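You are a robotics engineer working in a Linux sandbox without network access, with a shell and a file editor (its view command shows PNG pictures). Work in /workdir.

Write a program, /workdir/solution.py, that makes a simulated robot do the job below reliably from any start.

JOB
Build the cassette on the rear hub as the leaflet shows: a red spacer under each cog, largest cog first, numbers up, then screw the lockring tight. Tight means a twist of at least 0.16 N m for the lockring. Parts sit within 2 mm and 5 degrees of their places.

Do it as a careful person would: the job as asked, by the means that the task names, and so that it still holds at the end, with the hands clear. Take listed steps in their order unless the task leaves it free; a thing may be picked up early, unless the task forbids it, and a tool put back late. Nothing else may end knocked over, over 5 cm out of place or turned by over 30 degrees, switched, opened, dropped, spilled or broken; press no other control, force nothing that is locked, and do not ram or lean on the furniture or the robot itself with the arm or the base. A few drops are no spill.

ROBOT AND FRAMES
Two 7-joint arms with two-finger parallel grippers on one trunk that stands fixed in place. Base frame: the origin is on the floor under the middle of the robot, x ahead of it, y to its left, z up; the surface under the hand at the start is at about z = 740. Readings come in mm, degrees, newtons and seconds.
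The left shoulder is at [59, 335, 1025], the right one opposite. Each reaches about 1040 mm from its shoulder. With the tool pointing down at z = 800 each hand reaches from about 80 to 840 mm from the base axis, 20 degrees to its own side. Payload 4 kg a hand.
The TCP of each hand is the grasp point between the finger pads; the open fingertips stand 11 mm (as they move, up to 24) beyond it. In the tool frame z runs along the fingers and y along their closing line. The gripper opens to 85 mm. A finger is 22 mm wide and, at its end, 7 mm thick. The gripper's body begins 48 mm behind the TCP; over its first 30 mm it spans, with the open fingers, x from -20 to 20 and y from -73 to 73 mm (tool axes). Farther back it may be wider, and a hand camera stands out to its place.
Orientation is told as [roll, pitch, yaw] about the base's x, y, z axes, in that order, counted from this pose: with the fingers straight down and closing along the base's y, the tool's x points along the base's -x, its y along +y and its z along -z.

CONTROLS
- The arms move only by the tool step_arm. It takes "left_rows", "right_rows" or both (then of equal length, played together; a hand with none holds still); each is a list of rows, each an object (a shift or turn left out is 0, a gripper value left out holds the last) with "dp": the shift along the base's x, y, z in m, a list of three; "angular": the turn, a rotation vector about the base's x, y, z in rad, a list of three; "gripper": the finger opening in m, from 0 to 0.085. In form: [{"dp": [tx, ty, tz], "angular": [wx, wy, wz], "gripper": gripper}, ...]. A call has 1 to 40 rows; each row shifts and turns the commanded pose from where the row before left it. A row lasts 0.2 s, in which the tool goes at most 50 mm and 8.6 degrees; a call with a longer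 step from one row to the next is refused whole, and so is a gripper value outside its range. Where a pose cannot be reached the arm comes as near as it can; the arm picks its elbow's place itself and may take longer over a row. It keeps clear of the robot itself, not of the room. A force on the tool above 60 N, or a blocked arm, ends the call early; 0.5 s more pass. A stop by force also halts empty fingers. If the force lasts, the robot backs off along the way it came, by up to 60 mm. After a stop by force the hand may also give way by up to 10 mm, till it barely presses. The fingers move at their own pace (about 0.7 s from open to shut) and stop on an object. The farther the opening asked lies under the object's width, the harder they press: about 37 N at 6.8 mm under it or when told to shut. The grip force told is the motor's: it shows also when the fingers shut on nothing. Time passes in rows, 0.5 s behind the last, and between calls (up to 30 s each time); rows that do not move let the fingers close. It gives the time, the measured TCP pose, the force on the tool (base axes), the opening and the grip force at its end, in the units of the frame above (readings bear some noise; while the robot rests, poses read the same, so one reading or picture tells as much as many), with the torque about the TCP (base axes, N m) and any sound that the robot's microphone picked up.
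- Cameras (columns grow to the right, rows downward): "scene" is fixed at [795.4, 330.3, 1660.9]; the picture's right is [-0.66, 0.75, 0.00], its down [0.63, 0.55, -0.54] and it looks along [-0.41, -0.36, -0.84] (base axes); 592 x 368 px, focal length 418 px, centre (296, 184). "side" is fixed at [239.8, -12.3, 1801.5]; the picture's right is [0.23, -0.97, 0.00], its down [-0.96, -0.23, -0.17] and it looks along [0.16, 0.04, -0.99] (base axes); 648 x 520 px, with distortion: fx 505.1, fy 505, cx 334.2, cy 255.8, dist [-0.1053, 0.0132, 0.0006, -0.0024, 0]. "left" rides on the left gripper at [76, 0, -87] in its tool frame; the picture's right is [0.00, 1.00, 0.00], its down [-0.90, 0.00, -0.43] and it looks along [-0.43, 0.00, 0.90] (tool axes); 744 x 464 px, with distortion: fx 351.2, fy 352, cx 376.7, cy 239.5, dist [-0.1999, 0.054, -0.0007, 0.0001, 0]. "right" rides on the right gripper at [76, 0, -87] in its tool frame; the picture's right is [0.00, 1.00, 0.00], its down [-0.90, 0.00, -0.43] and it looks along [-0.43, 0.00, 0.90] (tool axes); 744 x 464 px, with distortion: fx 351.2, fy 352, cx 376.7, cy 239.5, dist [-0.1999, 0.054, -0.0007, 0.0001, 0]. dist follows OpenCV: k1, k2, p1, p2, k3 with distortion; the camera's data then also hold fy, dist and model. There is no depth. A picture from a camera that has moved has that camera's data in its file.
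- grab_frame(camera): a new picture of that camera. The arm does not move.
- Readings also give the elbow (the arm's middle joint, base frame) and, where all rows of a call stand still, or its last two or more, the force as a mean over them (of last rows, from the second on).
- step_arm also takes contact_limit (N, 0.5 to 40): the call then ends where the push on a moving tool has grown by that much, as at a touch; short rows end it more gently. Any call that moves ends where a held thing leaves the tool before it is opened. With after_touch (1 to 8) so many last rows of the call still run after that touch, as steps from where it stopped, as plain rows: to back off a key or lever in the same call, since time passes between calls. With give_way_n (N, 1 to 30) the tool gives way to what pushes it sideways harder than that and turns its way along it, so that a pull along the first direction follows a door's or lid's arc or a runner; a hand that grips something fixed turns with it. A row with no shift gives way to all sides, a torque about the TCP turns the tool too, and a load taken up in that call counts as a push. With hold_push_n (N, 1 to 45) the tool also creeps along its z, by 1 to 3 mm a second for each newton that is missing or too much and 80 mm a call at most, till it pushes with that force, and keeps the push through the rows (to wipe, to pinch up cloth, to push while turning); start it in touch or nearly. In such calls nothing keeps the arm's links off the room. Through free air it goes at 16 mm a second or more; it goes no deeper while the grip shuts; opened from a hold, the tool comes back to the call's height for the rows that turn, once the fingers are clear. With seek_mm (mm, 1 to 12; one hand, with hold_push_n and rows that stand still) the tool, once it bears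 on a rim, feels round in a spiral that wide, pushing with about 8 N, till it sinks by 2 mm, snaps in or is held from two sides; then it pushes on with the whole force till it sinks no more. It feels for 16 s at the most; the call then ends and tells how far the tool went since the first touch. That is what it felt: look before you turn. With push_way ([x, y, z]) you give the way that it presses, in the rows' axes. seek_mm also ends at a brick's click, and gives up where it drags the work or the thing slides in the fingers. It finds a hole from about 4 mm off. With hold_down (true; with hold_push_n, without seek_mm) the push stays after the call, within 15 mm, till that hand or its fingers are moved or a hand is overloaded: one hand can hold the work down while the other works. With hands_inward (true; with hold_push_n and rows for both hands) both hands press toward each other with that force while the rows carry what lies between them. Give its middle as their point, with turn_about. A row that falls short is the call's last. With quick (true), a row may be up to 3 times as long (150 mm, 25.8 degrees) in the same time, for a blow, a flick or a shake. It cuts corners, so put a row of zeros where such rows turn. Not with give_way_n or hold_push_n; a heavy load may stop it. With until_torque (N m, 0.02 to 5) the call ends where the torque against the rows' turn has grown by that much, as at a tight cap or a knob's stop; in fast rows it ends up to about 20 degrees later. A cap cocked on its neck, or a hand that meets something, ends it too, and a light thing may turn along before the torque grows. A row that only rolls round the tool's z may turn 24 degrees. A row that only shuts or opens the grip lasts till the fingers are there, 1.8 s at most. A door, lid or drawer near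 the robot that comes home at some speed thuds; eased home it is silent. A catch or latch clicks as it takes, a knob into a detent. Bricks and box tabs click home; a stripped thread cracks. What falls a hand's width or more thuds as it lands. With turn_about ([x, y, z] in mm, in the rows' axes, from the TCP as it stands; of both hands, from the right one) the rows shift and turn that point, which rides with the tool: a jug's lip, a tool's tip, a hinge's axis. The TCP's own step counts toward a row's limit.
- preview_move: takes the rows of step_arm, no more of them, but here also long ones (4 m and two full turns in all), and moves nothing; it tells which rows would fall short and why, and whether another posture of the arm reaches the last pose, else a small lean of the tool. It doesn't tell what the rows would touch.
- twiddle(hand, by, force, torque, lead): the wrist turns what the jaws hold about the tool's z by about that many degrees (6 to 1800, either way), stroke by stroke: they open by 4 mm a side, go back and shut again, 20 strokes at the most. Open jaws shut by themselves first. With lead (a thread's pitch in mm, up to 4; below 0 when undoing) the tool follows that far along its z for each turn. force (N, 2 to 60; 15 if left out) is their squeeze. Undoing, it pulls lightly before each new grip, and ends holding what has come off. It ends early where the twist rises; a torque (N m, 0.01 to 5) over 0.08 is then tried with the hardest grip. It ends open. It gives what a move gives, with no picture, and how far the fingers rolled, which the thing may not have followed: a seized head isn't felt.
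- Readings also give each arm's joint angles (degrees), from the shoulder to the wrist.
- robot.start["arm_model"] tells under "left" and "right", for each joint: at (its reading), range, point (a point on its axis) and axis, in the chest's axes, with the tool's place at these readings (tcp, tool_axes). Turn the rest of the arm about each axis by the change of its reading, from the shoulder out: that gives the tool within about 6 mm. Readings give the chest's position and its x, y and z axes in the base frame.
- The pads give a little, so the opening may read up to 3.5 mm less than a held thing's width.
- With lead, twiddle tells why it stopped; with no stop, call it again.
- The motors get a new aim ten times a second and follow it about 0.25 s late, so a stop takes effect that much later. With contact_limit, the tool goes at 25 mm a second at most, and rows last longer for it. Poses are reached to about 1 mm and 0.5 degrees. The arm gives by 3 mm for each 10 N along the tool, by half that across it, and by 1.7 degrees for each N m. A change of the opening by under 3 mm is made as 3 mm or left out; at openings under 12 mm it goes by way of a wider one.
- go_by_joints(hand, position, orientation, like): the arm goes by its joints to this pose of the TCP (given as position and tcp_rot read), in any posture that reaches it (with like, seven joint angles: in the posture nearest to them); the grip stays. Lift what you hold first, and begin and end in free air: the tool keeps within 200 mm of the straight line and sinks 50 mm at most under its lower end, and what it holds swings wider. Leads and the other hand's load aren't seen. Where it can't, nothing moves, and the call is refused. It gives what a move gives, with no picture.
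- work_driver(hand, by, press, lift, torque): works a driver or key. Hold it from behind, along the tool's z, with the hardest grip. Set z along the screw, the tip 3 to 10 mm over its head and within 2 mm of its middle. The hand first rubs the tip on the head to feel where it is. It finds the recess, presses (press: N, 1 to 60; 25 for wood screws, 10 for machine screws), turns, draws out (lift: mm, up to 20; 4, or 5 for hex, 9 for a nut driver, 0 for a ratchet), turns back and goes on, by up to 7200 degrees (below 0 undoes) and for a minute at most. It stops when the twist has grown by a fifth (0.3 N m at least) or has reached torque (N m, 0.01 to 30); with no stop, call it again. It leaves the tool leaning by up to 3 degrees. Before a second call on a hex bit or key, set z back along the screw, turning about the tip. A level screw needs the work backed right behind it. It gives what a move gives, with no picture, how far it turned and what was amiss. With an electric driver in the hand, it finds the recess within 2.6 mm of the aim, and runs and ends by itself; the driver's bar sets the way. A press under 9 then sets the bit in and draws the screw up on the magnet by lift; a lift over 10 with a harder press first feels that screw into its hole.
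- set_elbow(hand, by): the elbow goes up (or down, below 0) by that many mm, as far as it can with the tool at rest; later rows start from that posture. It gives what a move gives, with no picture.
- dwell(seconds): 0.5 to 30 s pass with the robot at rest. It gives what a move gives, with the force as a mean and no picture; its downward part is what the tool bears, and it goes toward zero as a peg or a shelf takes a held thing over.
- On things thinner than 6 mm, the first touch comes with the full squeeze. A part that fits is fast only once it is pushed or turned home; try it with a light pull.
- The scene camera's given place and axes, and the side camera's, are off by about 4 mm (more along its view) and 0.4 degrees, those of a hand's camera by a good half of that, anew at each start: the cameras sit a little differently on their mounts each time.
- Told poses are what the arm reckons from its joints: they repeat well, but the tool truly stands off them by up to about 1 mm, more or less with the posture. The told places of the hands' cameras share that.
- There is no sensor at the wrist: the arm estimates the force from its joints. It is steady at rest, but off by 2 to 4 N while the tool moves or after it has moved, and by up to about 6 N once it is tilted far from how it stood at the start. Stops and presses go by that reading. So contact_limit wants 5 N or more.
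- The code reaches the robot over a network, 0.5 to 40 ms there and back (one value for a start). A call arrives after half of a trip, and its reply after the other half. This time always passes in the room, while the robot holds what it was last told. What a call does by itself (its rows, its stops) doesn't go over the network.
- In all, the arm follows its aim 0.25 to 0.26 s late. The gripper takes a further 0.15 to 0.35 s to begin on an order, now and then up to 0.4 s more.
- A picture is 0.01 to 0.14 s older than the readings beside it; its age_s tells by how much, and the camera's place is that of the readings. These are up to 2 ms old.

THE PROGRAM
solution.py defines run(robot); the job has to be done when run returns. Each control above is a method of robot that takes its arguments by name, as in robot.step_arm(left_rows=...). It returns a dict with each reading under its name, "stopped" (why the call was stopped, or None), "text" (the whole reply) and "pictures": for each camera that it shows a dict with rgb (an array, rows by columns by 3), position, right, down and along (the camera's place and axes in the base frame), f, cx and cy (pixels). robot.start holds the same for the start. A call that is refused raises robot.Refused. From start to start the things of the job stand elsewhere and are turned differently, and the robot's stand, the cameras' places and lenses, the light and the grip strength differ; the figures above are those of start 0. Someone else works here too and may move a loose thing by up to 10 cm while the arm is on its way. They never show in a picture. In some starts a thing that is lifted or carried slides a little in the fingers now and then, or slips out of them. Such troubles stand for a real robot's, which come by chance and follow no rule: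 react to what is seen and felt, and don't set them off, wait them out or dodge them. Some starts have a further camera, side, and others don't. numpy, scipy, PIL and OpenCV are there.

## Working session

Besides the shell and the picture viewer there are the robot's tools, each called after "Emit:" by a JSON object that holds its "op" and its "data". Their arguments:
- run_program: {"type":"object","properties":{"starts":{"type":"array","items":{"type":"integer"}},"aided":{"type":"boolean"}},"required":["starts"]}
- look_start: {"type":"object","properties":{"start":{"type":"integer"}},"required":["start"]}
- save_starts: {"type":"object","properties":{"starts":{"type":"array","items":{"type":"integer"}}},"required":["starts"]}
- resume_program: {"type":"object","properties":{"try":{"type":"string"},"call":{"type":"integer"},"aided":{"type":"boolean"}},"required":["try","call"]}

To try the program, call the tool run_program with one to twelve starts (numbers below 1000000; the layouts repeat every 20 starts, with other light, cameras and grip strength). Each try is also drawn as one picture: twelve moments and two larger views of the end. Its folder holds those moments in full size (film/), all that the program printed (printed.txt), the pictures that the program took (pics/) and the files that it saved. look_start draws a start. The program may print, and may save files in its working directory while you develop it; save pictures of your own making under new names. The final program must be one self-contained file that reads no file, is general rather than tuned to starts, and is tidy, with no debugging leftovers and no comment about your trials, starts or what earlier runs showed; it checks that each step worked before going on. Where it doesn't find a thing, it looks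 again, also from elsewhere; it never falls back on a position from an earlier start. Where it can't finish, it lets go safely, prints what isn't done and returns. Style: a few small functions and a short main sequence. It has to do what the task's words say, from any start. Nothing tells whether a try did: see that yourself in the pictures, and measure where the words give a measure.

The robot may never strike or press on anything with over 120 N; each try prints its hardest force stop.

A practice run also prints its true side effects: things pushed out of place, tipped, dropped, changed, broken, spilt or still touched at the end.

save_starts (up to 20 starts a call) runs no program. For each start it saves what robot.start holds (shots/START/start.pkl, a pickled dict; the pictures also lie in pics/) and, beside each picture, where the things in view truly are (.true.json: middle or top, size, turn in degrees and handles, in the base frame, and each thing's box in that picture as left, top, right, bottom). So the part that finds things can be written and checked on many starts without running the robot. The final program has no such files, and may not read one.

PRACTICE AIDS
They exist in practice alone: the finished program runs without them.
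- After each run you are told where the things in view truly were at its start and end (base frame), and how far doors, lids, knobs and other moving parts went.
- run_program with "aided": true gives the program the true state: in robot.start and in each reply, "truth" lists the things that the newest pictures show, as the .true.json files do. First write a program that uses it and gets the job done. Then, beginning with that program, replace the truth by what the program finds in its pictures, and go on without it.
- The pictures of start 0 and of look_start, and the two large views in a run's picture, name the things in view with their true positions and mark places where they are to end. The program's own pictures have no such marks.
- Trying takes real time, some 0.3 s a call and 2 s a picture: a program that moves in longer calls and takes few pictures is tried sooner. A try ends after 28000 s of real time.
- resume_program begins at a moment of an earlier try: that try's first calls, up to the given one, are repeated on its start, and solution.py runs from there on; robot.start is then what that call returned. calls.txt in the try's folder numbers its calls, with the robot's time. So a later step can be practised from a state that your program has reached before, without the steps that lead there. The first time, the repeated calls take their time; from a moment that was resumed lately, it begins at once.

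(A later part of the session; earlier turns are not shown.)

```bash
cd /workdir && ls && cat build.sh && wc -l src/*.py && cat src/a_head.py src/d_hand.py
```

```text
build.sh
common.py
dev.py
dv.py
e1.py
e10.py
e11.py
e12.py
e13.py
e14.py
e15.py
e16.py
e17.py
e18.py
e2.py
e3.py
e4.py
e5.py
e6.py
e7.py
e8.py
e9.py
ed.py
edit1.py
edit2.py
edit3.py
geo.py
inhand.pkl
mk.sh
mkres.py
mont.py
pics
runs
shots
solution.py
src
src_039
start0
t1.py
t10.py
t11.py
t12.py
t13.py
t2.py
t3.py
t4.py
t5.py
t6.py
t7.py
t8.py
t9.py
tail.py
v
x1.py
x2.py
x3.py
xlib.py
xx.py
#!/bin/bash
# usage: build.sh [dev tail]
cd /workdir; cat src/[a-z]_*.py $1 > solution.py; python -c "import ast;ast.parse(open('solution.py').read())"; wc -l solution.py
   65 src/a_head.py
   57 src/b_shapes.py
  133 src/c_vision.py
  143 src/d_hand.py
  201 src/e_find.py
  124 src/f_grasp.py
  313 src/g_steps.py
 1036 total
"""Build a bicycle cassette on the rear hub: eight spacers, eight cogs and the lockring.

Lengths are in mm, angles in degrees, and poses are 4 x 4 matrices in the base frame.
A part's frame lies in the middle of its upper face; a cog's number is on its -x side.
"""
from collections import namedtuple
from contextlib import suppress
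from itertools import chain, product

import cv2
import numpy as np
from scipy.optimize import least_squares
from scipy.spatial.transform import Rotation

TABLE_Z = 744.0           # top of the kit's mat, roughly; measured once the hub is found
TOOTH_COUNTS = (21, 19, 17, 16, 15, 14, 13, 12)
# Heights on the hub, from the end of its axle.
CAP_TOP, SPLINE_TOP, SPLINE_SEAT, STAND_FOOT = -4.3, -6.0, -42.0, -150.0
SPACER_THICKNESS = 2.62
WIDE_OPEN = 85.0
WEDGE_OFFSET = 20.0       # how far off its middle the jaws wedge a cog that is wider than they open
PEG_HEIGHT = 18.0         # of a cog's upper face over the mat while it sits on its peg
BORE_RADIUS = 16.85
UP = np.array([0.0, 0.0, 1.0])


class Trouble(Exception):
    """A step did not work."""


# ---------------------------------------------------------------- poses

def frame(position=(0, 0, 0), axes=np.eye(3)):
    pose = np.eye(4)
    pose[:3, :3], pose[:3, 3] = axes, position
    return pose


def shift(x=0.0, y=0.0, z=0.0):
    return frame((x, y, z))


def turn(order, *angles):
    return frame(axes=Rotation.from_euler(order, np.squeeze(angles), degrees=True).as_matrix())


def heading(way):
    """The level frame whose x runs along a direction."""
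    return turn('z', np.degrees(np.arctan2(way[1], way[0])))


def apply(pose, points):
    """Points of a frame (or of a stack of frames) in the parent frame."""
    return points @ np.swapaxes(pose[..., :3, :3], -1, -2) + pose[..., None, :3, 3]


def tilt_of(pose):
    return np.degrees(np.arccos(np.minimum(np.abs(pose[..., 2, 2]), 1)))


def spokes(count):
    angles = np.arange(count) * 2 * np.pi / count
    return np.column_stack([np.cos(angles), np.sin(angles), np.zeros(count)])


# ---------------------------------------------------------------- the hands

TOOL_DOWN = turn('y', 180)
ARM_REACH, WRIST_TO_TCP = 715.0, 310.0


def finger_reach(opening):
    """How far the fingertips stand beyond the TCP; they swing forward as they shut."""
    return .89 * np.sqrt(57.15 ** 2 - (min(opening, WIDE_OPEN) / 2 - 4.9) ** 2) - 27.3


def backed_to(pose, height):
    """A tool pose drawn back along its fingers till it is at least that high."""
    return pose @ shift(z=min(0, (height - pose[2, 3]) / pose[2, 2]))


class Hand:
    """One arm with its gripper and camera."""

    def __init__(self, robot, side):
        self.robot, self.side, self.reply = robot, side, robot.start
        self.sign = 1 if side == 'left' else -1
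        self.shoulder = np.add(robot.start['chest position'],
                               robot.start['arm_model'][side]['point'][1])
        self.mount_error = np.eye(4)
        self.hub = None          # the end of the axle, as this arm reckons it
        self.load = None         # pose of the held part in the tool frame

    def reading(self, name):
        return self.reply[f'{self.side}_{name}']

    @property
    def pose(self):
        return shift(*self.reading('position')) @ turn('xyz', self.reading('tcp_rot')) @ TOOL_DOWN

    def look(self):
        shot = self.robot.grab_frame(camera=self.side)['pictures'][self.side]
        return Picture(shot, self.mount_error)

    def stretch(self, pose):
        return np.linalg.norm(pose[:3, 3] - WRIST_TO_TCP * pose[:3, 2] - self.shoulder)

    def bearing(self, point):
        return np.degrees(np.arctan2(*(point[:2] - self.shoulder[:2])[::-1]))

    def lean_and_roll(self, pose):
        """The tool's lean as a rotation vector, and its roll (0 to 360) from the wrist's stop."""
        axis = np.cross(UP, -pose[:3, 2])
        lean = axis / max(np.linalg.norm(axis), 1e-9) * np.arccos(np.clip(-pose[2, 2], -1, 1))
        level = Rotation.from_rotvec(-lean).as_matrix() @ (pose @ TOOL_DOWN)[:3, :3]
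        yaw = np.degrees(np.arctan2(level[1, 0], level[0, 0]))
        return lean, (yaw - self.bearing(pose[:3, 3])) % 360

    def down_at(self, point, roll, offset=np.eye(4)):
        """The fingers straight down at a point, or leaning outward as far as the reach demands."""
        for lean in range(0, 40, 2):
            pose = shift(*point) @ turn('zyz', roll, -lean, self.bearing(point)) @ TOOL_DOWN @ offset
            if self.stretch(pose) < ARM_REACH:
                break
        return pose

    def rows(self, goals, step, turn_step=7.5):
        """Rows from the present pose through the goals, round the way that the wrist can go."""
        rows, start = [], self.pose
        lean, roll = self.lean_and_roll(start)
        roll += 360 * round((180 - self.sign * self.reading('joint angles')[6] - roll) / 360)
        for goal in goals:
            new_lean, new_roll = self.lean_and_roll(goal)
            if abs((new_roll - roll + 180) % 360 - 180) < 20:
                new_roll += 360 * round((roll - new_roll) / 360)
            yaws = roll + self.bearing(start[:3, 3]), new_roll + self.bearing(goal[:3, 3])
            way = goal[:3, 3] - start[:3, 3]
            angle = abs(yaws[1] - yaws[0]) + np.degrees(np.linalg.norm(new_lean - lean))
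            count = int(max(np.linalg.norm(way) / step, angle / turn_step)) + 1
            turns = (Rotation.from_rotvec(np.linspace(lean, new_lean, count + 1))
                     * Rotation.from_rotvec(np.outer(np.radians(np.linspace(*yaws, count + 1)), UP)))
            rows += [{'dp': (way / count / 1000).tolist(), 'angular': w.tolist()}
                     for w in (turns[1:] * turns[:-1].inv()).as_rotvec()]
            start, lean, roll = goal, new_lean, new_roll
        return rows

    def play(self, rows, **options):
        """Play rows; tells whether a touch ended them early."""
        for first in range(0, len(rows), 40):
            self.reply = self.robot.step_arm(**{f'{self.side}_rows': rows[first:first + 40]},
                                             **options)
            stopped = self.reply['stopped']
            if not stopped:
                continue
            if 'left the tool' in stopped and self.load is not None:
                self.load = None
                raise Trouble('it slipped out of the fingers')
            if 'left the tool' not in stopped and not options:
                raise Trouble(stopped)
            return 'left the tool' not in stopped
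        return False

    def can_reach(self, goals):
        rows = self.rows(goals, 150, 30)[:40]
        return 'fall short' not in self.robot.preview_move(**{f'{self.side}_rows': rows})['text']

    def move(self, goal, opening=None, step=None):
        for _ in range(3):
            rows = self.rows([goal], step or (45 if self.load is None else 25))
            if opening is not None:
                rows[0]['gripper'] = min(opening, WIDE_OPEN) / 1000
            self.play(rows + [{}])
            if np.linalg.norm((self.pose - goal)[:3, 3]) < 6:
                return
        raise Trouble(f'the {self.side} hand fell short of its goal')

    def feel(self, goal, step=4.0, force=8.0):
        """Move slowly toward a pose; tells whether something was touched on the way."""
        return self.play(self.rows([goal], step, 4), contact_limit=force)

    def grip(self, opening):
        """Open or shut the jaws, going on where rubbing fingertips end the call early."""
        for _ in range(3):
            self.play([{'gripper': float(np.clip(opening, 0, WIDE_OPEN)) / 1000}, {}, {}])
            if not self.reply['stopped']:
                return

    def rise(self):
        """Draw back along the fingers to above everything on the bench."""
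        if self.pose[2, 3] < self.hub[2, 3] + 40:
            self.move(backed_to(self.pose, self.hub[2, 3] + 45))

    def travel(self, goal, opening=None):
        """Go to a pose over the top of things, unless it is close by."""
        ahead = np.linalg.inv(self.pose) @ goal
        if np.hypot(*ahead[:2, 3]) > 15 or np.trace(ahead[:3, :3]) < 2.96:
            self.rise()
            if goal[2, 3] < self.hub[2, 3] + 40:
                self.move(backed_to(goal, self.hub[2, 3] + 45), opening)
        self.move(goal, opening)

    def park(self):
        place = self.hub[:3, 3] + [-130, 380 * self.sign, 170]
        if np.linalg.norm(self.pose[:3, 3] - place) > 30:
            with suppress(Trouble):
                self.travel(self.down_at(place, np.clip(self.lean_and_roll(self.pose)[1], 40, 320)))
```

```bash
cd /workdir && cat src/f_grasp.py src/g_steps.py
```

```text
# ---------------------------------------------------------------- choosing a grasp

Grasp = namedtuple('Grasp', 'hand tool width on_mat')


def obstacles(bench, part):
    """Points near a part: on the hub and its stand, the posts, the leaflets and the other parts."""
    def disc(pose, radius, z=0.0):
        return apply(pose, np.vstack([spokes(int(r) + 1) * r + UP * z
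                                      for r in np.arange(radius, 0, -10)]))

    hub, mat = bench.hub, bench.hub @ shift(z=STAND_FOOT)
    clouds = [disc(mat, 48, 6), disc(hub, 9), disc(hub, 17, SPLINE_TOP), disc(mat @ shift(117), 13, 11)]
    clouds += [disc(hub, 30, z) for z in np.arange(SPLINE_SEAT - 1, STAND_FOOT, -15)]
    clouds += [disc(pose, radius, -2) for pose, radius in bench.posts]
    clouds += [disc(other.pose, other.radius) for other in bench.built + bench.loose
               if other is not part and other.pose is not None]
    clouds += [apply(mat, np.array([[182 + .6 * z, y, z] for z in range(0, 260, 20)
                                    for y in range(-500, 500, 20)]))]
    points = np.vstack(clouds)
    return points[np.linalg.norm(points - part.pose[:3, 3], axis=1) < 260]


def hand_blocks(width):
    """The gripper as blocks (x from, x to, |y| from, |y| to, front z) that reach back along z."""
    half, tips = min(width + 10, WIDE_OPEN) / 2, finger_reach(width)
    return np.array([[-11, 11, min(width, WIDE_OPEN) / 2, half + 8, tips],
                     [-14, 14, half, half + 20, tips - 22], [-20, 20, -99, 62 + half / 4, -32],
                     [-52, 40, -99, 40, -66], [40, 92, -99, 16, -68], [-50, 85, -99, 50, -135]])


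def clearance(tool, blocks, points):
    """The least room between the hand and some points, all along its way in."""
    x, y, z = apply(np.linalg.inv(tool), points).T[:, :, None]
    x0, x1, y0, y1, front = blocks.T
    return np.max([x0 - x, x - x1, y0 - abs(y), abs(y) - y1, z - front], 0).min()


def lowest(tool, blocks):
    corners = [(x, side * y1, front) for x0, x1, _, y1, front in blocks
               for x in (x0, x1) for side in (-1, 1)]
    return apply(tool, np.array(corners))[:, 2].min()


def grip_depth(bench, part):
    """How far past the middle of its rim to take a part, so that it still gets onto the splines."""
    if part.look == 'dark':
        return 5.5
    below = bench.seat(part) - SPACER_THICKNESS * bool(part.teeth)
    return np.clip(SPLINE_TOP - 3.4 - below + part.thickness / 2, 3.5, 8.5)


def grasps(part, face, depth, style):
    """Ways to take a part whose upper face is given: (tool pose, width, lean).

    'across' it; 'wedged', for a cog on its peg that is wider than the jaws open; 'by corners' of
    the pads on two teeth, for a cog that lies flat; or 'pinched' by them between bore and tooth.
    """
    count, odd = part.teeth or 18, part.teeth % 2
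    place, width, leans, corner = shift(), 2 * part.radius - .3, (0, -10, 10, -20, 20, -30, 30), 0
    if style == 'wedged':
        leans = leans[:5]
    elif style == 'by corners':
        place = turn('z', (180 - 90 * odd) / count) @ shift(odd * part.radius * np.pi / 2 / count)
        leans, corner = leans[5:], 9.6
    elif style == 'pinched':
        place = turn('z', 180 / count) @ shift(y=-(part.radius + BORE_RADIUS) / 2)
        width, leans, corner = part.radius - BORE_RADIUS, leans[5:], 9.6
    rim = face @ shift(z=-min(part.thickness, 4) / 2)
    flips = (0, 180) if odd else (0,)
    for spin, flip, lean in product(np.arange(count) * 360 / count, flips, leans):
        bite = depth - 8 * abs(np.sin(np.radians(lean))) * (depth < 5 and not corner)
        tool = rim @ turn('z', spin) @ place @ turn('z', flip) @ shift(WEDGE_OFFSET * (style == 'wedged'))
        tool = tool @ turn('y', lean) @ TOOL_DOWN
        yield tool @ shift(corner * np.sign(lean), 0, bite - finger_reach(width)), width, lean


def grasp_style(bench, part):
    """How deep and in which way the part can be taken where it lies."""
    flat = bench.height(part) < 3
    if not part.too_wide:
        return (0, 'by corners') if flat and part.teeth else (grip_depth(bench, part), 'across')
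    if abs(bench.height(part) + part.thickness - PEG_HEIGHT) < 4 and tilt_of(part.pose) < 4:
        return grip_depth(bench, part), 'wedged'
    return 0 if flat else 1.5, 'pinched'


def awkwardness(bench, hand, route):
    """A cost for going through poses near the arm's limits, far round or far to the other side."""
    rolls = np.array([hand.lean_and_roll(pose)[1] for pose in [hand.pose] + route])
    stretches = np.array([hand.stretch(pose) for pose in route])
    across = hand.sign * (bench.hub - route[0])[1, 3]
    return (np.abs(rolls[1] - [rolls[0], 180 - 145 * hand.sign]).sum() / 200 + stretches.max() / 200
            + max(0, stretches.max() - ARM_REACH, 290 - stretches.min(), abs(rolls[1:] - 180).max() - 165)
            + max(0, across - 110) / 20)


def plan_grasp(bench, part, hands):
    """The handiest grasp that is clear of things and in reach both here and at the hub."""
    points, (depth, style), options = obstacles(bench, part), grasp_style(bench, part), []
    for tool, width, lean in grasps(part, part.pose, depth, style):
        blocks = hand_blocks(width)
        lack = max(0, bench.hub[2, 3] + STAND_FOOT - lowest(tool, blocks))
        tool = shift(z=lack) @ tool
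        room = min(clearance(pose, blocks, points) for pose in (tool, shift(z=8) @ tool))
        cost = abs(lean) / 8 + tilt_of(tool) / 20 + lack / 3 + .5 * max(0, 4 - room) + 3 * max(0, -room)
        cost += 3 * max(0, 1.5 + lack - depth) + (lean > 0) * .5
        cost += sum(2 * (np.trace(tool[:3, :3].T @ old[:3, :3]) > 2.8) for old in part.tried)
        for hand in hands:
            route = [backed_to(tool, hand.hub[2, 3] + 45), tool,
                     hand.hub @ shift(z=30) @ np.linalg.inv(part.pose) @ tool]
            options.append((cost + awkwardness(bench, hand, route), route,
                            Grasp(hand, tool, width, lack > 0 or depth == 0)))
    options.sort(key=lambda option: option[0])
    refused = []
    for cost, route, grasp in options:
        if not any(old.hand is grasp.hand and old.tool[:3, 2] @ grasp.tool[:3, 2] > .99 for old in refused):
            if bench.use(grasp.hand).can_reach(route):
                note('plan', part.name, style, grasp.hand.side, grasp.tool @ TOOL_DOWN, 'cost', cost, 'room', clearance(grasp.tool, hand_blocks(grasp.width), points))
                return grasp
            refused.append(grasp)
    raise Trouble('it is out of reach')


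# ---------------------------------------------------------------- picking up

def examine(bench, part):
    """Measure a loose part from two sides close by, and look for a cog's number."""
    hand, tool, width, _ = plan_grasp(bench, part, bench.hands)
    height = max(hand.hub[2, 3] + 45 - part.pose[2, 3], 80)
    aside = 60 if tool[2, 0] < -.25 else -76
    roll = np.clip(hand.lean_and_roll(tool)[1], 30, 330)
    hand.travel(hand.down_at(part.pose[:3, 3] + UP * height, roll, shift(aside)), WIDE_OPEN)
    pictures = [hand.look()]
    hand.travel(tool @ shift(z=-55), width + 7)
    pictures.append(hand.look())
    pose, match = fit(pictures, part, [part.pose, *shift(*part.pose[:3, 3]) @ lying_ways(part)], reach=5)
    note('examine', part.name, pose, match, [float(edge_match(p, part, pose[None])[0]) for p in pictures])
    if tilt_of(pose) < 3:
        pose = shift(*pose[:3, 3]) @ heading(pose[:, 0])
    numbered = [read_number(picture, part, pose) for picture in pictures if part.teeth]
    numbered = [found for found in numbered if found is not None]
    if match < (.5 if numbered else .65):
        part.doubted.append(part.pose)
        raise Trouble('it is not where it was seen')
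    part.pose, part.keyed = (numbered[-1], True) if numbered else (pose, not part.teeth)


def wedge(hand, tool):
    """Take a cog that is wider than the open jaws: push them onto its rim, against its peg."""
    ahead = heading(tool[:, 0])[:3, 0]
    hand.travel(shift(*-7 * ahead) @ tool @ shift(z=-45), WIDE_OPEN)
    hand.feel(shift(*3 * UP - 7 * ahead) @ tool)
    hand.move(shift(*3 * UP - ahead) @ tool, step=2)
    pushed = shift(*17 * ahead - 5 * UP) @ tool
    hand.play(hand.rows([pushed], 2) + [{}])
    back = (hand.pose - pushed)[:3, 3] - .5 * ahead
    hand.play([{'dp': (back / 5000).tolist()}] * 5 + [{}] * 2)
    return hand.reading('finger_gap') > WIDE_OPEN + .7


def clasp(hand, tool, width, on_mat):
    """Feel down to a grasp, right to the mat for a part that lies there, and shut the jaws."""
    hand.travel(tool @ shift(z=-45), width + 7)
    hand.feel(shift(z=4) @ tool)
    hand.feel(shift(z=-8 * on_mat) @ tool, 1.5, 5)
    if (hand.pose - tool)[2, 3] > 3.5:
        return False
    hand.grip(width - 11)
    return abs(hand.reading('finger_gap') - width) < 3.5


def pick(bench, part):
    """Examine the part, take it and lift it."""
    examine(bench, part)
    hand, tool, width, on_mat = plan_grasp(bench, part, [bench.hand])
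    part.tried.append(tool)
    holds = wedge(hand, tool) if width > WIDE_OPEN else clasp(hand, tool, width, on_mat)
    note('picked', hand.pose @ TOOL_DOWN, hand.reading('finger_gap'), hand.reading('contact_force'))
    if not holds:
        hand.grip(width + 7)
        raise Trouble('the grasp missed')
    hand.load = np.linalg.inv(hand.pose) @ part.pose
    hand.move(shift(z=8) @ hand.pose, step=4)
    hand.rise()


def let_go(hand):
    """Release the held part, drawing the jaws off one that is wedged in them, and go up."""
    hand.load = None
    if hand.reading('finger_gap') > WIDE_OPEN:
        back = -1.5e-3 * heading(hand.pose[:, 0])[:3, 0]
        hand.play([{'dp': back.tolist()}] * 11, contact_limit=40)
    hand.grip(hand.reading('finger_gap') + 7)
    hand.move(shift(z=10) @ hand.pose, step=10)
    hand.rise()


def turn_over(bench, part):
    """Pass the held part to the other hand, which takes it from its other face."""
    giver, taker = bench.hand, bench.hands[bench.hand is bench.hands[0]]
    meeting = turn('x', -90 * giver.sign) @ TOOL_DOWN
    meeting = shift(470, 0, 1060) @ turn('z', np.degrees((meeting @ giver.load)[0, 2]) / 2 * giver.sign) @ meeting
    giver.move(meeting @ shift(z=-100))
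    face = meeting @ giver.load @ shift(z=-part.thickness) @ turn('y', 180)
    held = giver.reading('finger_gap')

    def fingertips(tool, width):
        return apply(np.linalg.inv(face) @ tool,
                     np.array([[0, side * (width / 2 + 4), finger_reach(width)] for side in (-1, 1)]))

    def merit(grasp):
        tool, width, lean = grasp
        apart = np.linalg.norm(fingertips(tool, width)[:, None] - fingertips(meeting, held), axis=-1)
        return (min(apart.min(), 35) - abs(lean) / 8
                + tool[:3, 0] @ [-2, 0, 3] + 30 * tool[1, 2] * giver.sign)

    how = (2.5, 'pinched') if part.too_wide else (grip_depth(bench, part), 'across')
    tool, width, _ = max(grasps(part, face, *how), key=merit)
    note('meeting', meeting, tool, face)
    taker.move(tool @ shift(z=-100), width + 12)
    giver.move(meeting)
    taker.move(tool @ shift(z=-30))
    taker.feel(tool, 2)
    taker.grip(width - 11)
    note('taken', taker.pose, giver.pose, taker.reading('finger_gap'), taker.reading('contact_force'))
    if abs(taker.reading('finger_gap') - width) < 3.5:
        taker.load, giver.load, bench.hand = np.linalg.inv(taker.pose) @ face, None, taker
    empty = giver if bench.hand is taker else taker
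    empty.grip(empty.reading('finger_gap') + 12)
    empty.move(empty.pose @ shift(z=-100), step=20)
    empty.park()
    bench.hand.move(bench.hand.down_at(bench.hub[:3, 3] + UP * 90, 180 - 145 * bench.hand.sign))
    see_load(bench.hand, part)


def fetch(bench, part):
    """Get the part into a hand, number up."""
    pick(bench, part)
    if not part.keyed:
        see_load(bench.hand, part)
    if not part.keyed:
        turn_over(bench, part)
    if not part.keyed:
        raise Trouble('its number does not show')


def set_down(bench, part):
    """If the part is still held, put it back where it was taken."""
    hand = bench.hand
    if hand.load is not None:
        with suppress(Trouble):
            hand.travel(part.tried[-1] @ shift(z=-45))
            hand.feel(part.tried[-1], 2)
        with suppress(Trouble):
            hand.feel(shift(z=TABLE_Z - hand.pose[2, 3]) @ hand.pose, 2, 5)
        let_go(hand)


# ---------------------------------------------------------------- putting on

def see_load(hand, part):
    """Measure how the part sits in the fingers, where it may have slid; gives the picture."""
    picture, tool = hand.look(), hand.pose
    pivot = shift(*hand.load[:3, 3])
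    guesses = [tool @ shift(x, 0, z) @ pivot @ turn('y', pitch) @ np.linalg.inv(pivot) @ hand.load
               for x, z, pitch in product((0, -6, 6), (0, -6, 6), (0, -14, 14, -30, 30))]
    pose, match = fit([picture], part, [guess @ spin for guess in guesses for spin in part.spins])
    note('load', np.linalg.inv(tool @ hand.load) @ pose, match)
    if match < .5:
        raise Trouble('it is not seen in the fingers')
    numbered = read_number(picture, part, pose) if part.teeth else None
    hand.load = np.linalg.inv(tool) @ (pose if numbered is None else numbered)
    part.keyed |= numbered is not None
    return picture


def over_hub(hand, part, height, aside=(0, 0)):
    """The tool pose that holds the part square over the hub, its lower face at that height."""
    return hand.hub @ shift(*aside, height + part.thickness) @ np.linalg.inv(hand.load)


def line_up(hand, part):
    """Bring the held part over the axle and correct by the camera till the two are in line."""
    height = 40 if part.look == 'dark' else .5
    hand.travel(over_hub(hand, part, max(height, 25)))
    for _ in range(3):
        hand.feel(over_hub(hand, part, height))
        hub = see_cap(see_load(hand, part), hand.hub)
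        hand.hub = hand.hub if hub is None else hub
        error = np.linalg.inv(hand.pose) @ over_hub(hand, part, height)
        if np.linalg.norm(error[:3, 3]) < 2.5 and np.trace(error[:3, :3]) > 2.997:
            return
        hand.feel(over_hub(hand, part, height + 8))


def slide_on(bench, part):
    """Lower the part onto the splines; where it bears on their ends, feel for the way in."""
    hand, room = bench.hand, SPLINE_TOP - bench.seat(part)
    bore_free = part.look != 'dark' and hand.reading('finger_gap') > part.radius

    def depth():
        return hand.hub[2, 3] + SPLINE_TOP + part.thickness - (hand.pose @ hand.load)[2, 3]

    def is_on():
        note('depth', depth(), hand.reading('contact_force'))
        if depth() < 4.5:
            see_load(hand, part)
            note('seen', depth(), np.linalg.inv(hand.hub) @ hand.pose @ hand.load)
        return depth() > 1.3 and tilt_of(hand.pose @ hand.load) < 4

    for aside in [(0, 0), *spokes(5)[:, :2] * .8, *spokes(7)[:, :2] * 1.6]:
        for height in (3.5, 2.3, 1.3):
            hand.feel(over_hub(hand, part, SPLINE_TOP + height, aside), 2, 6)
        note('aim', np.linalg.inv(hand.hub) @ hand.pose @ hand.load)
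        push = 12 if part.teeth and not part.too_wide else 8
        hand.feel(over_hub(hand, part, SPLINE_TOP - min(room + 2.5, 7), aside), 1, push)
        if not bore_free or is_on():
            break
        if not part.too_wide:
            hand.play([{}] * 2, hold_push_n=8, seek_mm=2, push_way=[0, 0, -1])
            note('sought', hand.reply['stopped'])
            if is_on():
                break
    if depth() > 4.5:
        hand.feel(shift(z=min(0, depth() - room)) @ hand.pose, 2, 8)
    note('down', depth(), np.linalg.inv(hand.hub) @ hand.pose @ hand.load)


def press_top(hand, opening, force):
    """Press the fingertips down on both sides of the axle; gives the height that they reach."""
    above = hand.hub @ shift(z=finger_reach(opening) + 10) @ TOOL_DOWN
    hand.travel(above @ shift(z=-10), opening)
    hand.grip(opening)
    hand.feel(above @ shift(z=10 - SPLINE_SEAT), 2, force)
    height = hand.pose[2, 3] - finger_reach(opening) - hand.hub[2, 3]
    note('pressed', height, hand.reading('contact_force'))
    hand.grip(opening + 15)
    hand.rise()
    return height


def looks_seated(bench, part):
    """Whether the camera shows the part level at its place, and whether it shows it at all."""
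    hand = bench.upright_hand()
    hand.travel(hand.hub @ shift(z=45) @ TOOL_DOWN, WIDE_OPEN)
    picture = hand.look()
    hub = see_cap(picture, hand.hub)
    seat = (hand.hub if hub is None else hub) @ shift(z=bench.seat(part) + part.thickness)
    pose, match = fit([picture], part, seat, (.3, .3, 4, 3, 3), 2)
    pose = read_number(picture, part, pose) if part.teeth else pose
    note('seated', None if pose is None else np.linalg.inv(seat) @ pose, match)
    if pose is None or match < .45:
        return False, False
    error = np.linalg.inv(seat) @ pose
    return np.linalg.norm(error[:3, 3]) < 2.2 and np.trace(error[:3, :3]) > 2.99, True


def is_seated(bench, part, released):
    """Look whether the part lies at its place; if it should and does not, press it down."""
    seated, seen = looks_seated(bench, part)
    if seated or not (seen or released):
        return seated
    top = press_top(bench.hand, 28 if part.look == 'dark' else 36.5, 12)
    return abs(top + .4 - bench.seat(part) - part.thickness) < 1.2 or looks_seated(bench, part)[0]


def put_on(bench, part):
    """Take one part to its place on the hub; after a mishap, find it again and start over."""
    for _ in range(8):
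        survey(bench)
        released = False
        try:
            fetch(bench, part)
            line_up(bench.hand, part)
            slide_on(bench, part)
            released = True
            let_go(bench.hand)
        except (Trouble, bench.robot.Refused) as trouble:
            print(f'{part.name}: {trouble}')
            set_down(bench, part)
        if is_seated(bench, part, released):
            part.pose = bench.hub @ shift(z=bench.seat(part) + part.thickness)
            bench.loose.remove(part)
            bench.built.append(part)
            note('## on the hub:', part.name)
            return
        part.pose = None
    raise Trouble(f'the {part.name} could not be put on')


# ---------------------------------------------------------------- tightening

def resists(hand, tool):
    """Grip the lockring and turn on slowly; gives the mean twist that it bears."""
    hand.travel(tool @ shift(z=-15), 55)
    hand.feel(tool, 2)
    hand.grip(28)
    twists = []
    for _ in range(6):
        hand.play([{'angular': [0, 0, -np.radians(1.5)]}] * 2)
        twists.append(hand.reading('ft_torque')[2])
    hand.grip(55)
    note('twists', np.array(twists))
    return np.mean(twists[1:])


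def tighten(bench):
    """Screw the lockring down till the twist rises, and feel that it is down and tight."""
    hand = bench.upright_hand()
    tool = hand.down_at(hand.hub[:3, 3] + UP * (SPLINE_TOP + 2 + finger_reach(40)), 180)
    for _ in range(7):
        hand.travel(tool @ shift(z=-15), 55)
        hand.feel(tool, 2)
        hand.reply = bench.robot.twiddle(hand=hand.side, by=540, force=30, torque=.35, lead=1.0)
        note('twiddle', hand.reply['stopped'], hand.pose @ TOOL_DOWN, hand.reading('finger_gap'))
        if hand.reply['stopped'] and resists(hand, tool) > .3:
            if press_top(hand, 28, 6) < SPLINE_TOP + 7.5:
                return
    raise Trouble('the lockring does not come tight')


def run(robot):
    bench = Bench(robot)
    try:
        find_hub(bench)
        take_stock(bench)
        while bench.loose:
            put_on(bench, bench.loose[0])
        tighten(bench)
        print('The cassette is built and the lockring is tight.')
    except (Trouble, robot.Refused) as trouble:
        print(f'Not done, as {trouble}:', *(f'{part.name},' for part in bench.loose), 'tightening.')
    for hand in bench.hands:
        with suppress(Trouble, robot.Refused):
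            hand.grip(WIDE_OPEN)
            hand.park()
```

```bash
cd /workdir && cat src/e_find.py && cat dev.py && cat t13.py
```

```text
# ---------------------------------------------------------------- finding the hub and the parts

class Bench:
    """What is known of the work: the hands, the parts in building order, the kit's posts."""

    def __init__(self, robot):
        self.robot = robot
        self.hands = [Hand(robot, 'left'), Hand(robot, 'right')]
        self.loose = [part for k, teeth in enumerate(TOOTH_COUNTS)
                      for part in (spacer(k + 1), cog(teeth))] + [lockring()]
        self.built, self.posts = [], []
        self.hand = self.hands[0]

    @property
    def hub(self):
        return self.hands[0].hub

    def use(self, hand):
        """Make this the working hand, and clear the other out of its way."""
        self.hands[hand is self.hands[0]].park()
        self.hand = hand
        return hand

    def upright_hand(self):
        """Work with a hand that reaches the hub with its fingers straight down."""
        over = self.hub @ shift(z=60) @ TOOL_DOWN
        return self.use(min(self.hands, key=lambda hand: (max(hand.stretch(over), ARM_REACH),
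                                                          hand is not self.hand)))

    def height(self, part):
        """How far a part's lower face is over the mat."""
        return part.pose[2, 3] - part.thickness - self.hub[2, 3] - STAND_FOOT

    def seat(self, part):
        """The height, from the axle's end, of the next part's lower face once it is on."""
        if part.look == 'dark':
            return SPLINE_TOP - 1.5
        return SPLINE_SEAT + sum(done.thickness for done in self.built)


def stand_place(pictures):
    """Roughly where the hub's blue stand is: the bluest spot with green mat all round it."""
    score = 0
    for picture in pictures:
        (green, grid), (blue, _) = (picture.plan_view(look, np.array([550, 0, TABLE_Z]), 500, 4)
                                    for look in ('green', 'blue'))
        score = score + (cv2.blur((blue > .15) * 1.0, (19, 19))
                         * cv2.blur((green > .08) * 1.0, (55, 55)) ** 2)
    return grid[np.unravel_index(np.argmax(score), score.shape)]


def see_cap(picture, hub, half=0):
    """The hub's pose as the bright cap on its axle shows it, or None."""
    cap, guess = axle_cap(), hub @ shift(z=CAP_TOP)
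    spots = ring_spots(picture, cap, guess[:3, 3], half, 4) if half else [guess[:3, 3]]
    pose, match = fit([picture], cap, [frame(spot, hub[:3, :3]) for spot in spots],
                      (4, 4, .01, .01, .01), 2.5)
    note('cap', pose, match)
    return frame(pose[:3, 3] - UP * CAP_TOP, hub[:3, :3]) if match > .6 else None


def calibrate(hand):
    """Find the hub and the camera's place on its mount: view the axle all round, then touch it."""
    sights = []
    for roll, aside, height in ((40, 0, 110), (40, -60, 50), (40, 0, 40), (180, 0, 40),
                                (180, 30, 130), (320, 0, 40)):
        roll = 180 + (roll - 180) * hand.sign
        hand.move(hand.down_at(hand.hub[:3, 3], roll, shift(aside, 0, -height)), WIDE_OPEN)
        picture = hand.look()
        hub = see_cap(picture, hand.hub, 12 if sights else 45)
        if hub is not None:
            sights.append((picture, picture.pixels(hub[:3, 3] + UP * CAP_TOP)))
            hand.hub = hub
        elif not sights:
            break
    if len(sights) < 5:
        raise Trouble('the hub was not found')

    def misfit(values, touched):
        hand.mount_error = shift(*values[3:6]) @ turn('xyz', values[6:])
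        errors = [values[3:6] / 2.5, values[6:] / .25, [(values[2] - z) / .1 for z in touched]]
        for picture, pixel in sights:
            picture.pose = picture.told @ hand.mount_error
            errors.append((picture.pixels(values[:3] + UP * CAP_TOP) - pixel) / .5)
        return np.concatenate(errors)

    def solve(*touched):
        found = least_squares(misfit, np.r_[hand.hub[:3, 3], np.zeros(6)], args=(touched,)).x
        note('calibration', found, misfit(found, touched)[6:])
        hand.hub[:3, 3] = found[:3]
        misfit(found, touched)

    solve()
    above = hand.down_at(hand.hub[:3, 3], roll, shift(z=-finger_reach(0) - 12))
    hand.grip(0)
    hand.move(above)
    if not hand.feel(above @ shift(z=20), 1, 5):
        raise Trouble('the axle was not felt')
    solve((hand.pose @ shift(z=finger_reach(0)))[2, 3] - .08 * tilt_of(above))
    hand.rise()


def find_hub(bench):
    """Find the hub for both hands; if it is not where it seemed to be, look again from above."""
    pictures = [Picture(shot) for shot in bench.robot.start['pictures'].values()]
    for retry in bench.hands + [None]:
        for hand in bench.hands:
            hand.hub, hand.mount_error = shift(*stand_place(pictures) - UP * STAND_FOOT), np.eye(4)
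        try:
            calibrate(bench.use(bench.hands[1]))
            bench.hands[0].hub = bench.hands[1].hub.copy()
            return calibrate(bench.use(bench.hands[0]))
        except Trouble:
            if retry is None:
                raise
            bench.use(retry).travel(retry.down_at(np.array([400, 100 * retry.sign, 1130]),
                                                  180 - 145 * retry.sign))
            pictures = [retry.look()]


def lying_ways(part):
    """Turns that a part may have when it lies flat or leans on something."""
    leans = [turn('zyz', -way, tilt, way) for tilt, count in ((0, 1), (18, 6), (36, 10))
             for way in np.arange(count) * 360 / count]
    return np.array([lean @ spin for lean in leans for spin in part.spins])


def plausible(bench, part, pose):
    """Whether a part can rest there: on the bench or the hub, and not where another part is."""
    x, y, z = pose[:3, 3] - bench.hub[:3, 3]
    on_hub = np.hypot(x, y) < 50 and bench.seat(part) - 1 < z < 25
    on_bench = STAND_FOOT - 12 < z < STAND_FOOT + 45 and np.hypot(x, y) > 30
    taken = [other.pose[:3, 3] for other in bench.loose if other is not part
             and other.look == part.look and other.pose is not None]
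    return (on_hub or on_bench) and all(np.linalg.norm(pose[:2, 3] - p[:2]) > 14 for p in taken)


def sightings(bench, picture, part, fussy):
    """Where a part may be in a picture of the kit, as (merit, pose); fussy keeps to the mat."""
    middle = bench.hub[:3, 3]
    spots = list(ring_spots(picture, part, middle + UP * (STAND_FOOT + 12), 330, 14))
    for height in (0, bench.seat(part) + part.thickness):
        spots += list(ring_spots(picture, part, middle + UP * height, 35, 1))
    for spot in spots:
        pose, match = fit([picture], part, shift(*spot) @ lying_ways(part), reach=5)
        bore = picture.pixels(apply(pose, spokes(12) * .6 * part.band[0]))
        on_mat = np.sort(picture.read('green', bore))[-4] > .06
        away = np.linalg.norm(pose[:2, 3] - middle[:2])
        match -= .15 * sum(np.linalg.norm((pose - old)[:2, 3]) < 14 for old in part.doubted)
        if match > .62 and (not fussy or (match > .8 and (on_mat or away < 30))):
            yield match - away / 1000, pose


def overviews(bench):
    """Pictures of the kit, first from afar, then of each corner and from other sides."""
    for x, y, distance, roll in ((-10, 90, 430, 35), (110, 130, 300, 35), (-130, 150, 300, 35),
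                                 (0, 60, 280, 270), (20, 250, 380, 100), (60, 40, 300, 130)):
        for hand in bench.hands:
            target = bench.hub[:3, 3] + [x, y * hand.sign, STAND_FOOT]
            offset = shift(.36 * distance - 76, 0, 87 - .93 * distance)
            with suppress(Trouble):
                bench.use(hand).travel(hand.down_at(target, 180 + (roll - 180) * hand.sign, offset),
                                       WIDE_OPEN)
            yield hand.look()


def survey(bench):
    """Look over the kit till every loose part has a place; gives the pictures that it took."""
    pictures, views = [], overviews(bench)
    while missing := [part for part in bench.loose if part.pose is None]:
        pictures.append(next(views, None))
        if pictures[-1] is None:
            raise Trouble('not found: ' + ', '.join(part.name for part in missing))
        kinds = {(part.look, part.teeth): part for part in missing}
        seen = {kind: list(sightings(bench, pictures[-1], part, fussy=len(pictures) <= 6))
                for kind, part in kinds.items()}
        offers = [(*offer, part) for part in missing for offer in seen[part.look, part.teeth]]
        for merit, pose, part in sorted(offers, key=lambda offer: -offer[0]):
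            if part.pose is None and plausible(bench, part, pose):
                part.pose = pose
                note('found', part.name, pose, merit)
    return pictures


def take_stock(bench):
    """Find every part. Raised ones stand on posts, and the cogs lie keyed as the hub is."""
    pictures = survey(bench)
    bench.posts = [(part.pose, 22 if part.teeth else 17) for part in bench.loose[:-1]
                   if bench.height(part) > 5]
    cogs, keyed = [part for part in bench.loose if part.teeth], []
    for picture in chain(pictures, overviews(bench)):
        poses = [read_number(picture, part, fit([picture], part, part.pose)[0]) for part in cogs]
        keyed += [pose[:2, 0] for pose in poses if pose is not None]
        if len(keyed) >= 5:
            for hand in bench.hands:
                hand.hub = shift(*hand.hub[:3, 3]) @ heading(np.median(keyed, axis=0))
            note('stock', bench.hub, len(keyed))
            return
    raise Trouble('the numbers on the cogs could not be read')




# ======== dev
import time, pickle, builtins
SPENT = {}; LOG = open('log.txt', 'w'); TRUTH = []; CLOCK = [0]; NPIC = [0]; T0 = time.time()
def describe(x):
    if isinstance(x, np.ndarray) and x.shape == (4, 4):
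        return '%s/%s' % (np.round(x[:3, 3], 1).tolist(), np.round(Rotation.from_matrix(x[:3, :3]).as_euler('xyz', degrees=True), 1).tolist())
    if isinstance(x, (np.ndarray, float, np.floating)):
        return np.round(np.array(x, float), 2).tolist()
    return x
def note(*a):
    extra = []
    if a[0] in ('examine',) and TRUTH:
        t = min(TRUTH, key=lambda t: np.linalg.norm(np.array(t['centre']) - a[2][:3, 3])); extra = ['TRUE', t['name'][:9], t['centre'], t['yaw'], t['tilt']]
    builtins.print('%5.0f p%d' % (CLOCK[0], NPIC[0]), *[describe(x) for x in a], *extra, file=LOG, flush=True)
def print(*a):
    note('##', *a)
    if not str(a[0]).startswith('on the hub'): builtins.print('%5.0f' % CLOCK[0], *[str(x)[:150] for x in a], flush=True)
class Spy:
    def __init__(s, r): s.r = r; s.start = r.start; s.Refused = r.Refused
    def __getattr__(s, n):
        def f(**k):
            t0 = time.time(); o = getattr(s.r, n)(**k); SPENT[n] = SPENT.get(n, 0) + time.time() - t0
            if n == 'grab_frame': NPIC[0] += 1
            if 'clock' in o: CLOCK[0] = o['clock']
            if o.get('truth'):
                t = o['truth']; TRUTH[:] = t.get('things', t) if isinstance(t, dict) else t
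            if n == 'preview_move' and 'fall short' in o['text']: note('preview', o['text'][:200].replace('\n', ' '))
            return o
        return f
_run = run
def run(robot):
    _run(Spy(robot)); builtins.print('sim %.0f s, real %.0f s, %d pictures' % (CLOCK[0], time.time() - T0, NPIC[0]), {k: round(v) for k, v in SPENT.items()})
exec(open('dv.py').read())
def note(*a): print(*[desc(x) if isinstance(x,np.ndarray) and x.shape==(4,4) else (round(float(x),1) if isinstance(x,float) else x) for x in a])
class Rb:
    start=pickle.load(open('shots/0/start.pkl','rb'))
    def preview_move(s,**k): return {'text':''}
Hand.park=lambda s:None
def mk(o):
    b=Bench(Rb()); o=np.r_[o,0]
    for h in b.hands: h.hub=shift(*o+[525,0,894.5])
    sp=[(442,0),(374,0),(374,69),(374,-69),(374,138),(374,-138),(374,207),(374,-207)]
    for p in b.loose: p.pose=shift(*o+([*XY[p.teeth],762.4] if p.teeth else [*sp.pop(0),757.2] if p.look=='red' else [608,0,754.8]))
    b.posts=[(p.pose,22 if p.teeth else 17) for p in b.loose[:-1]]
    return b
if __name__=='__main__':
  for o in ((100,-100),(100,-50),(-100,-100)):
    b=mk(o); print(o); t=time.time()
    while b.loose:
        p=b.loose[0]; plan_grasp(b,p,b.hands); p.pose=b.hub@shift(z=b.seat(p)+p.thickness); b.built.append(b.loose.pop(0))
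    print(time.time()-t)
```

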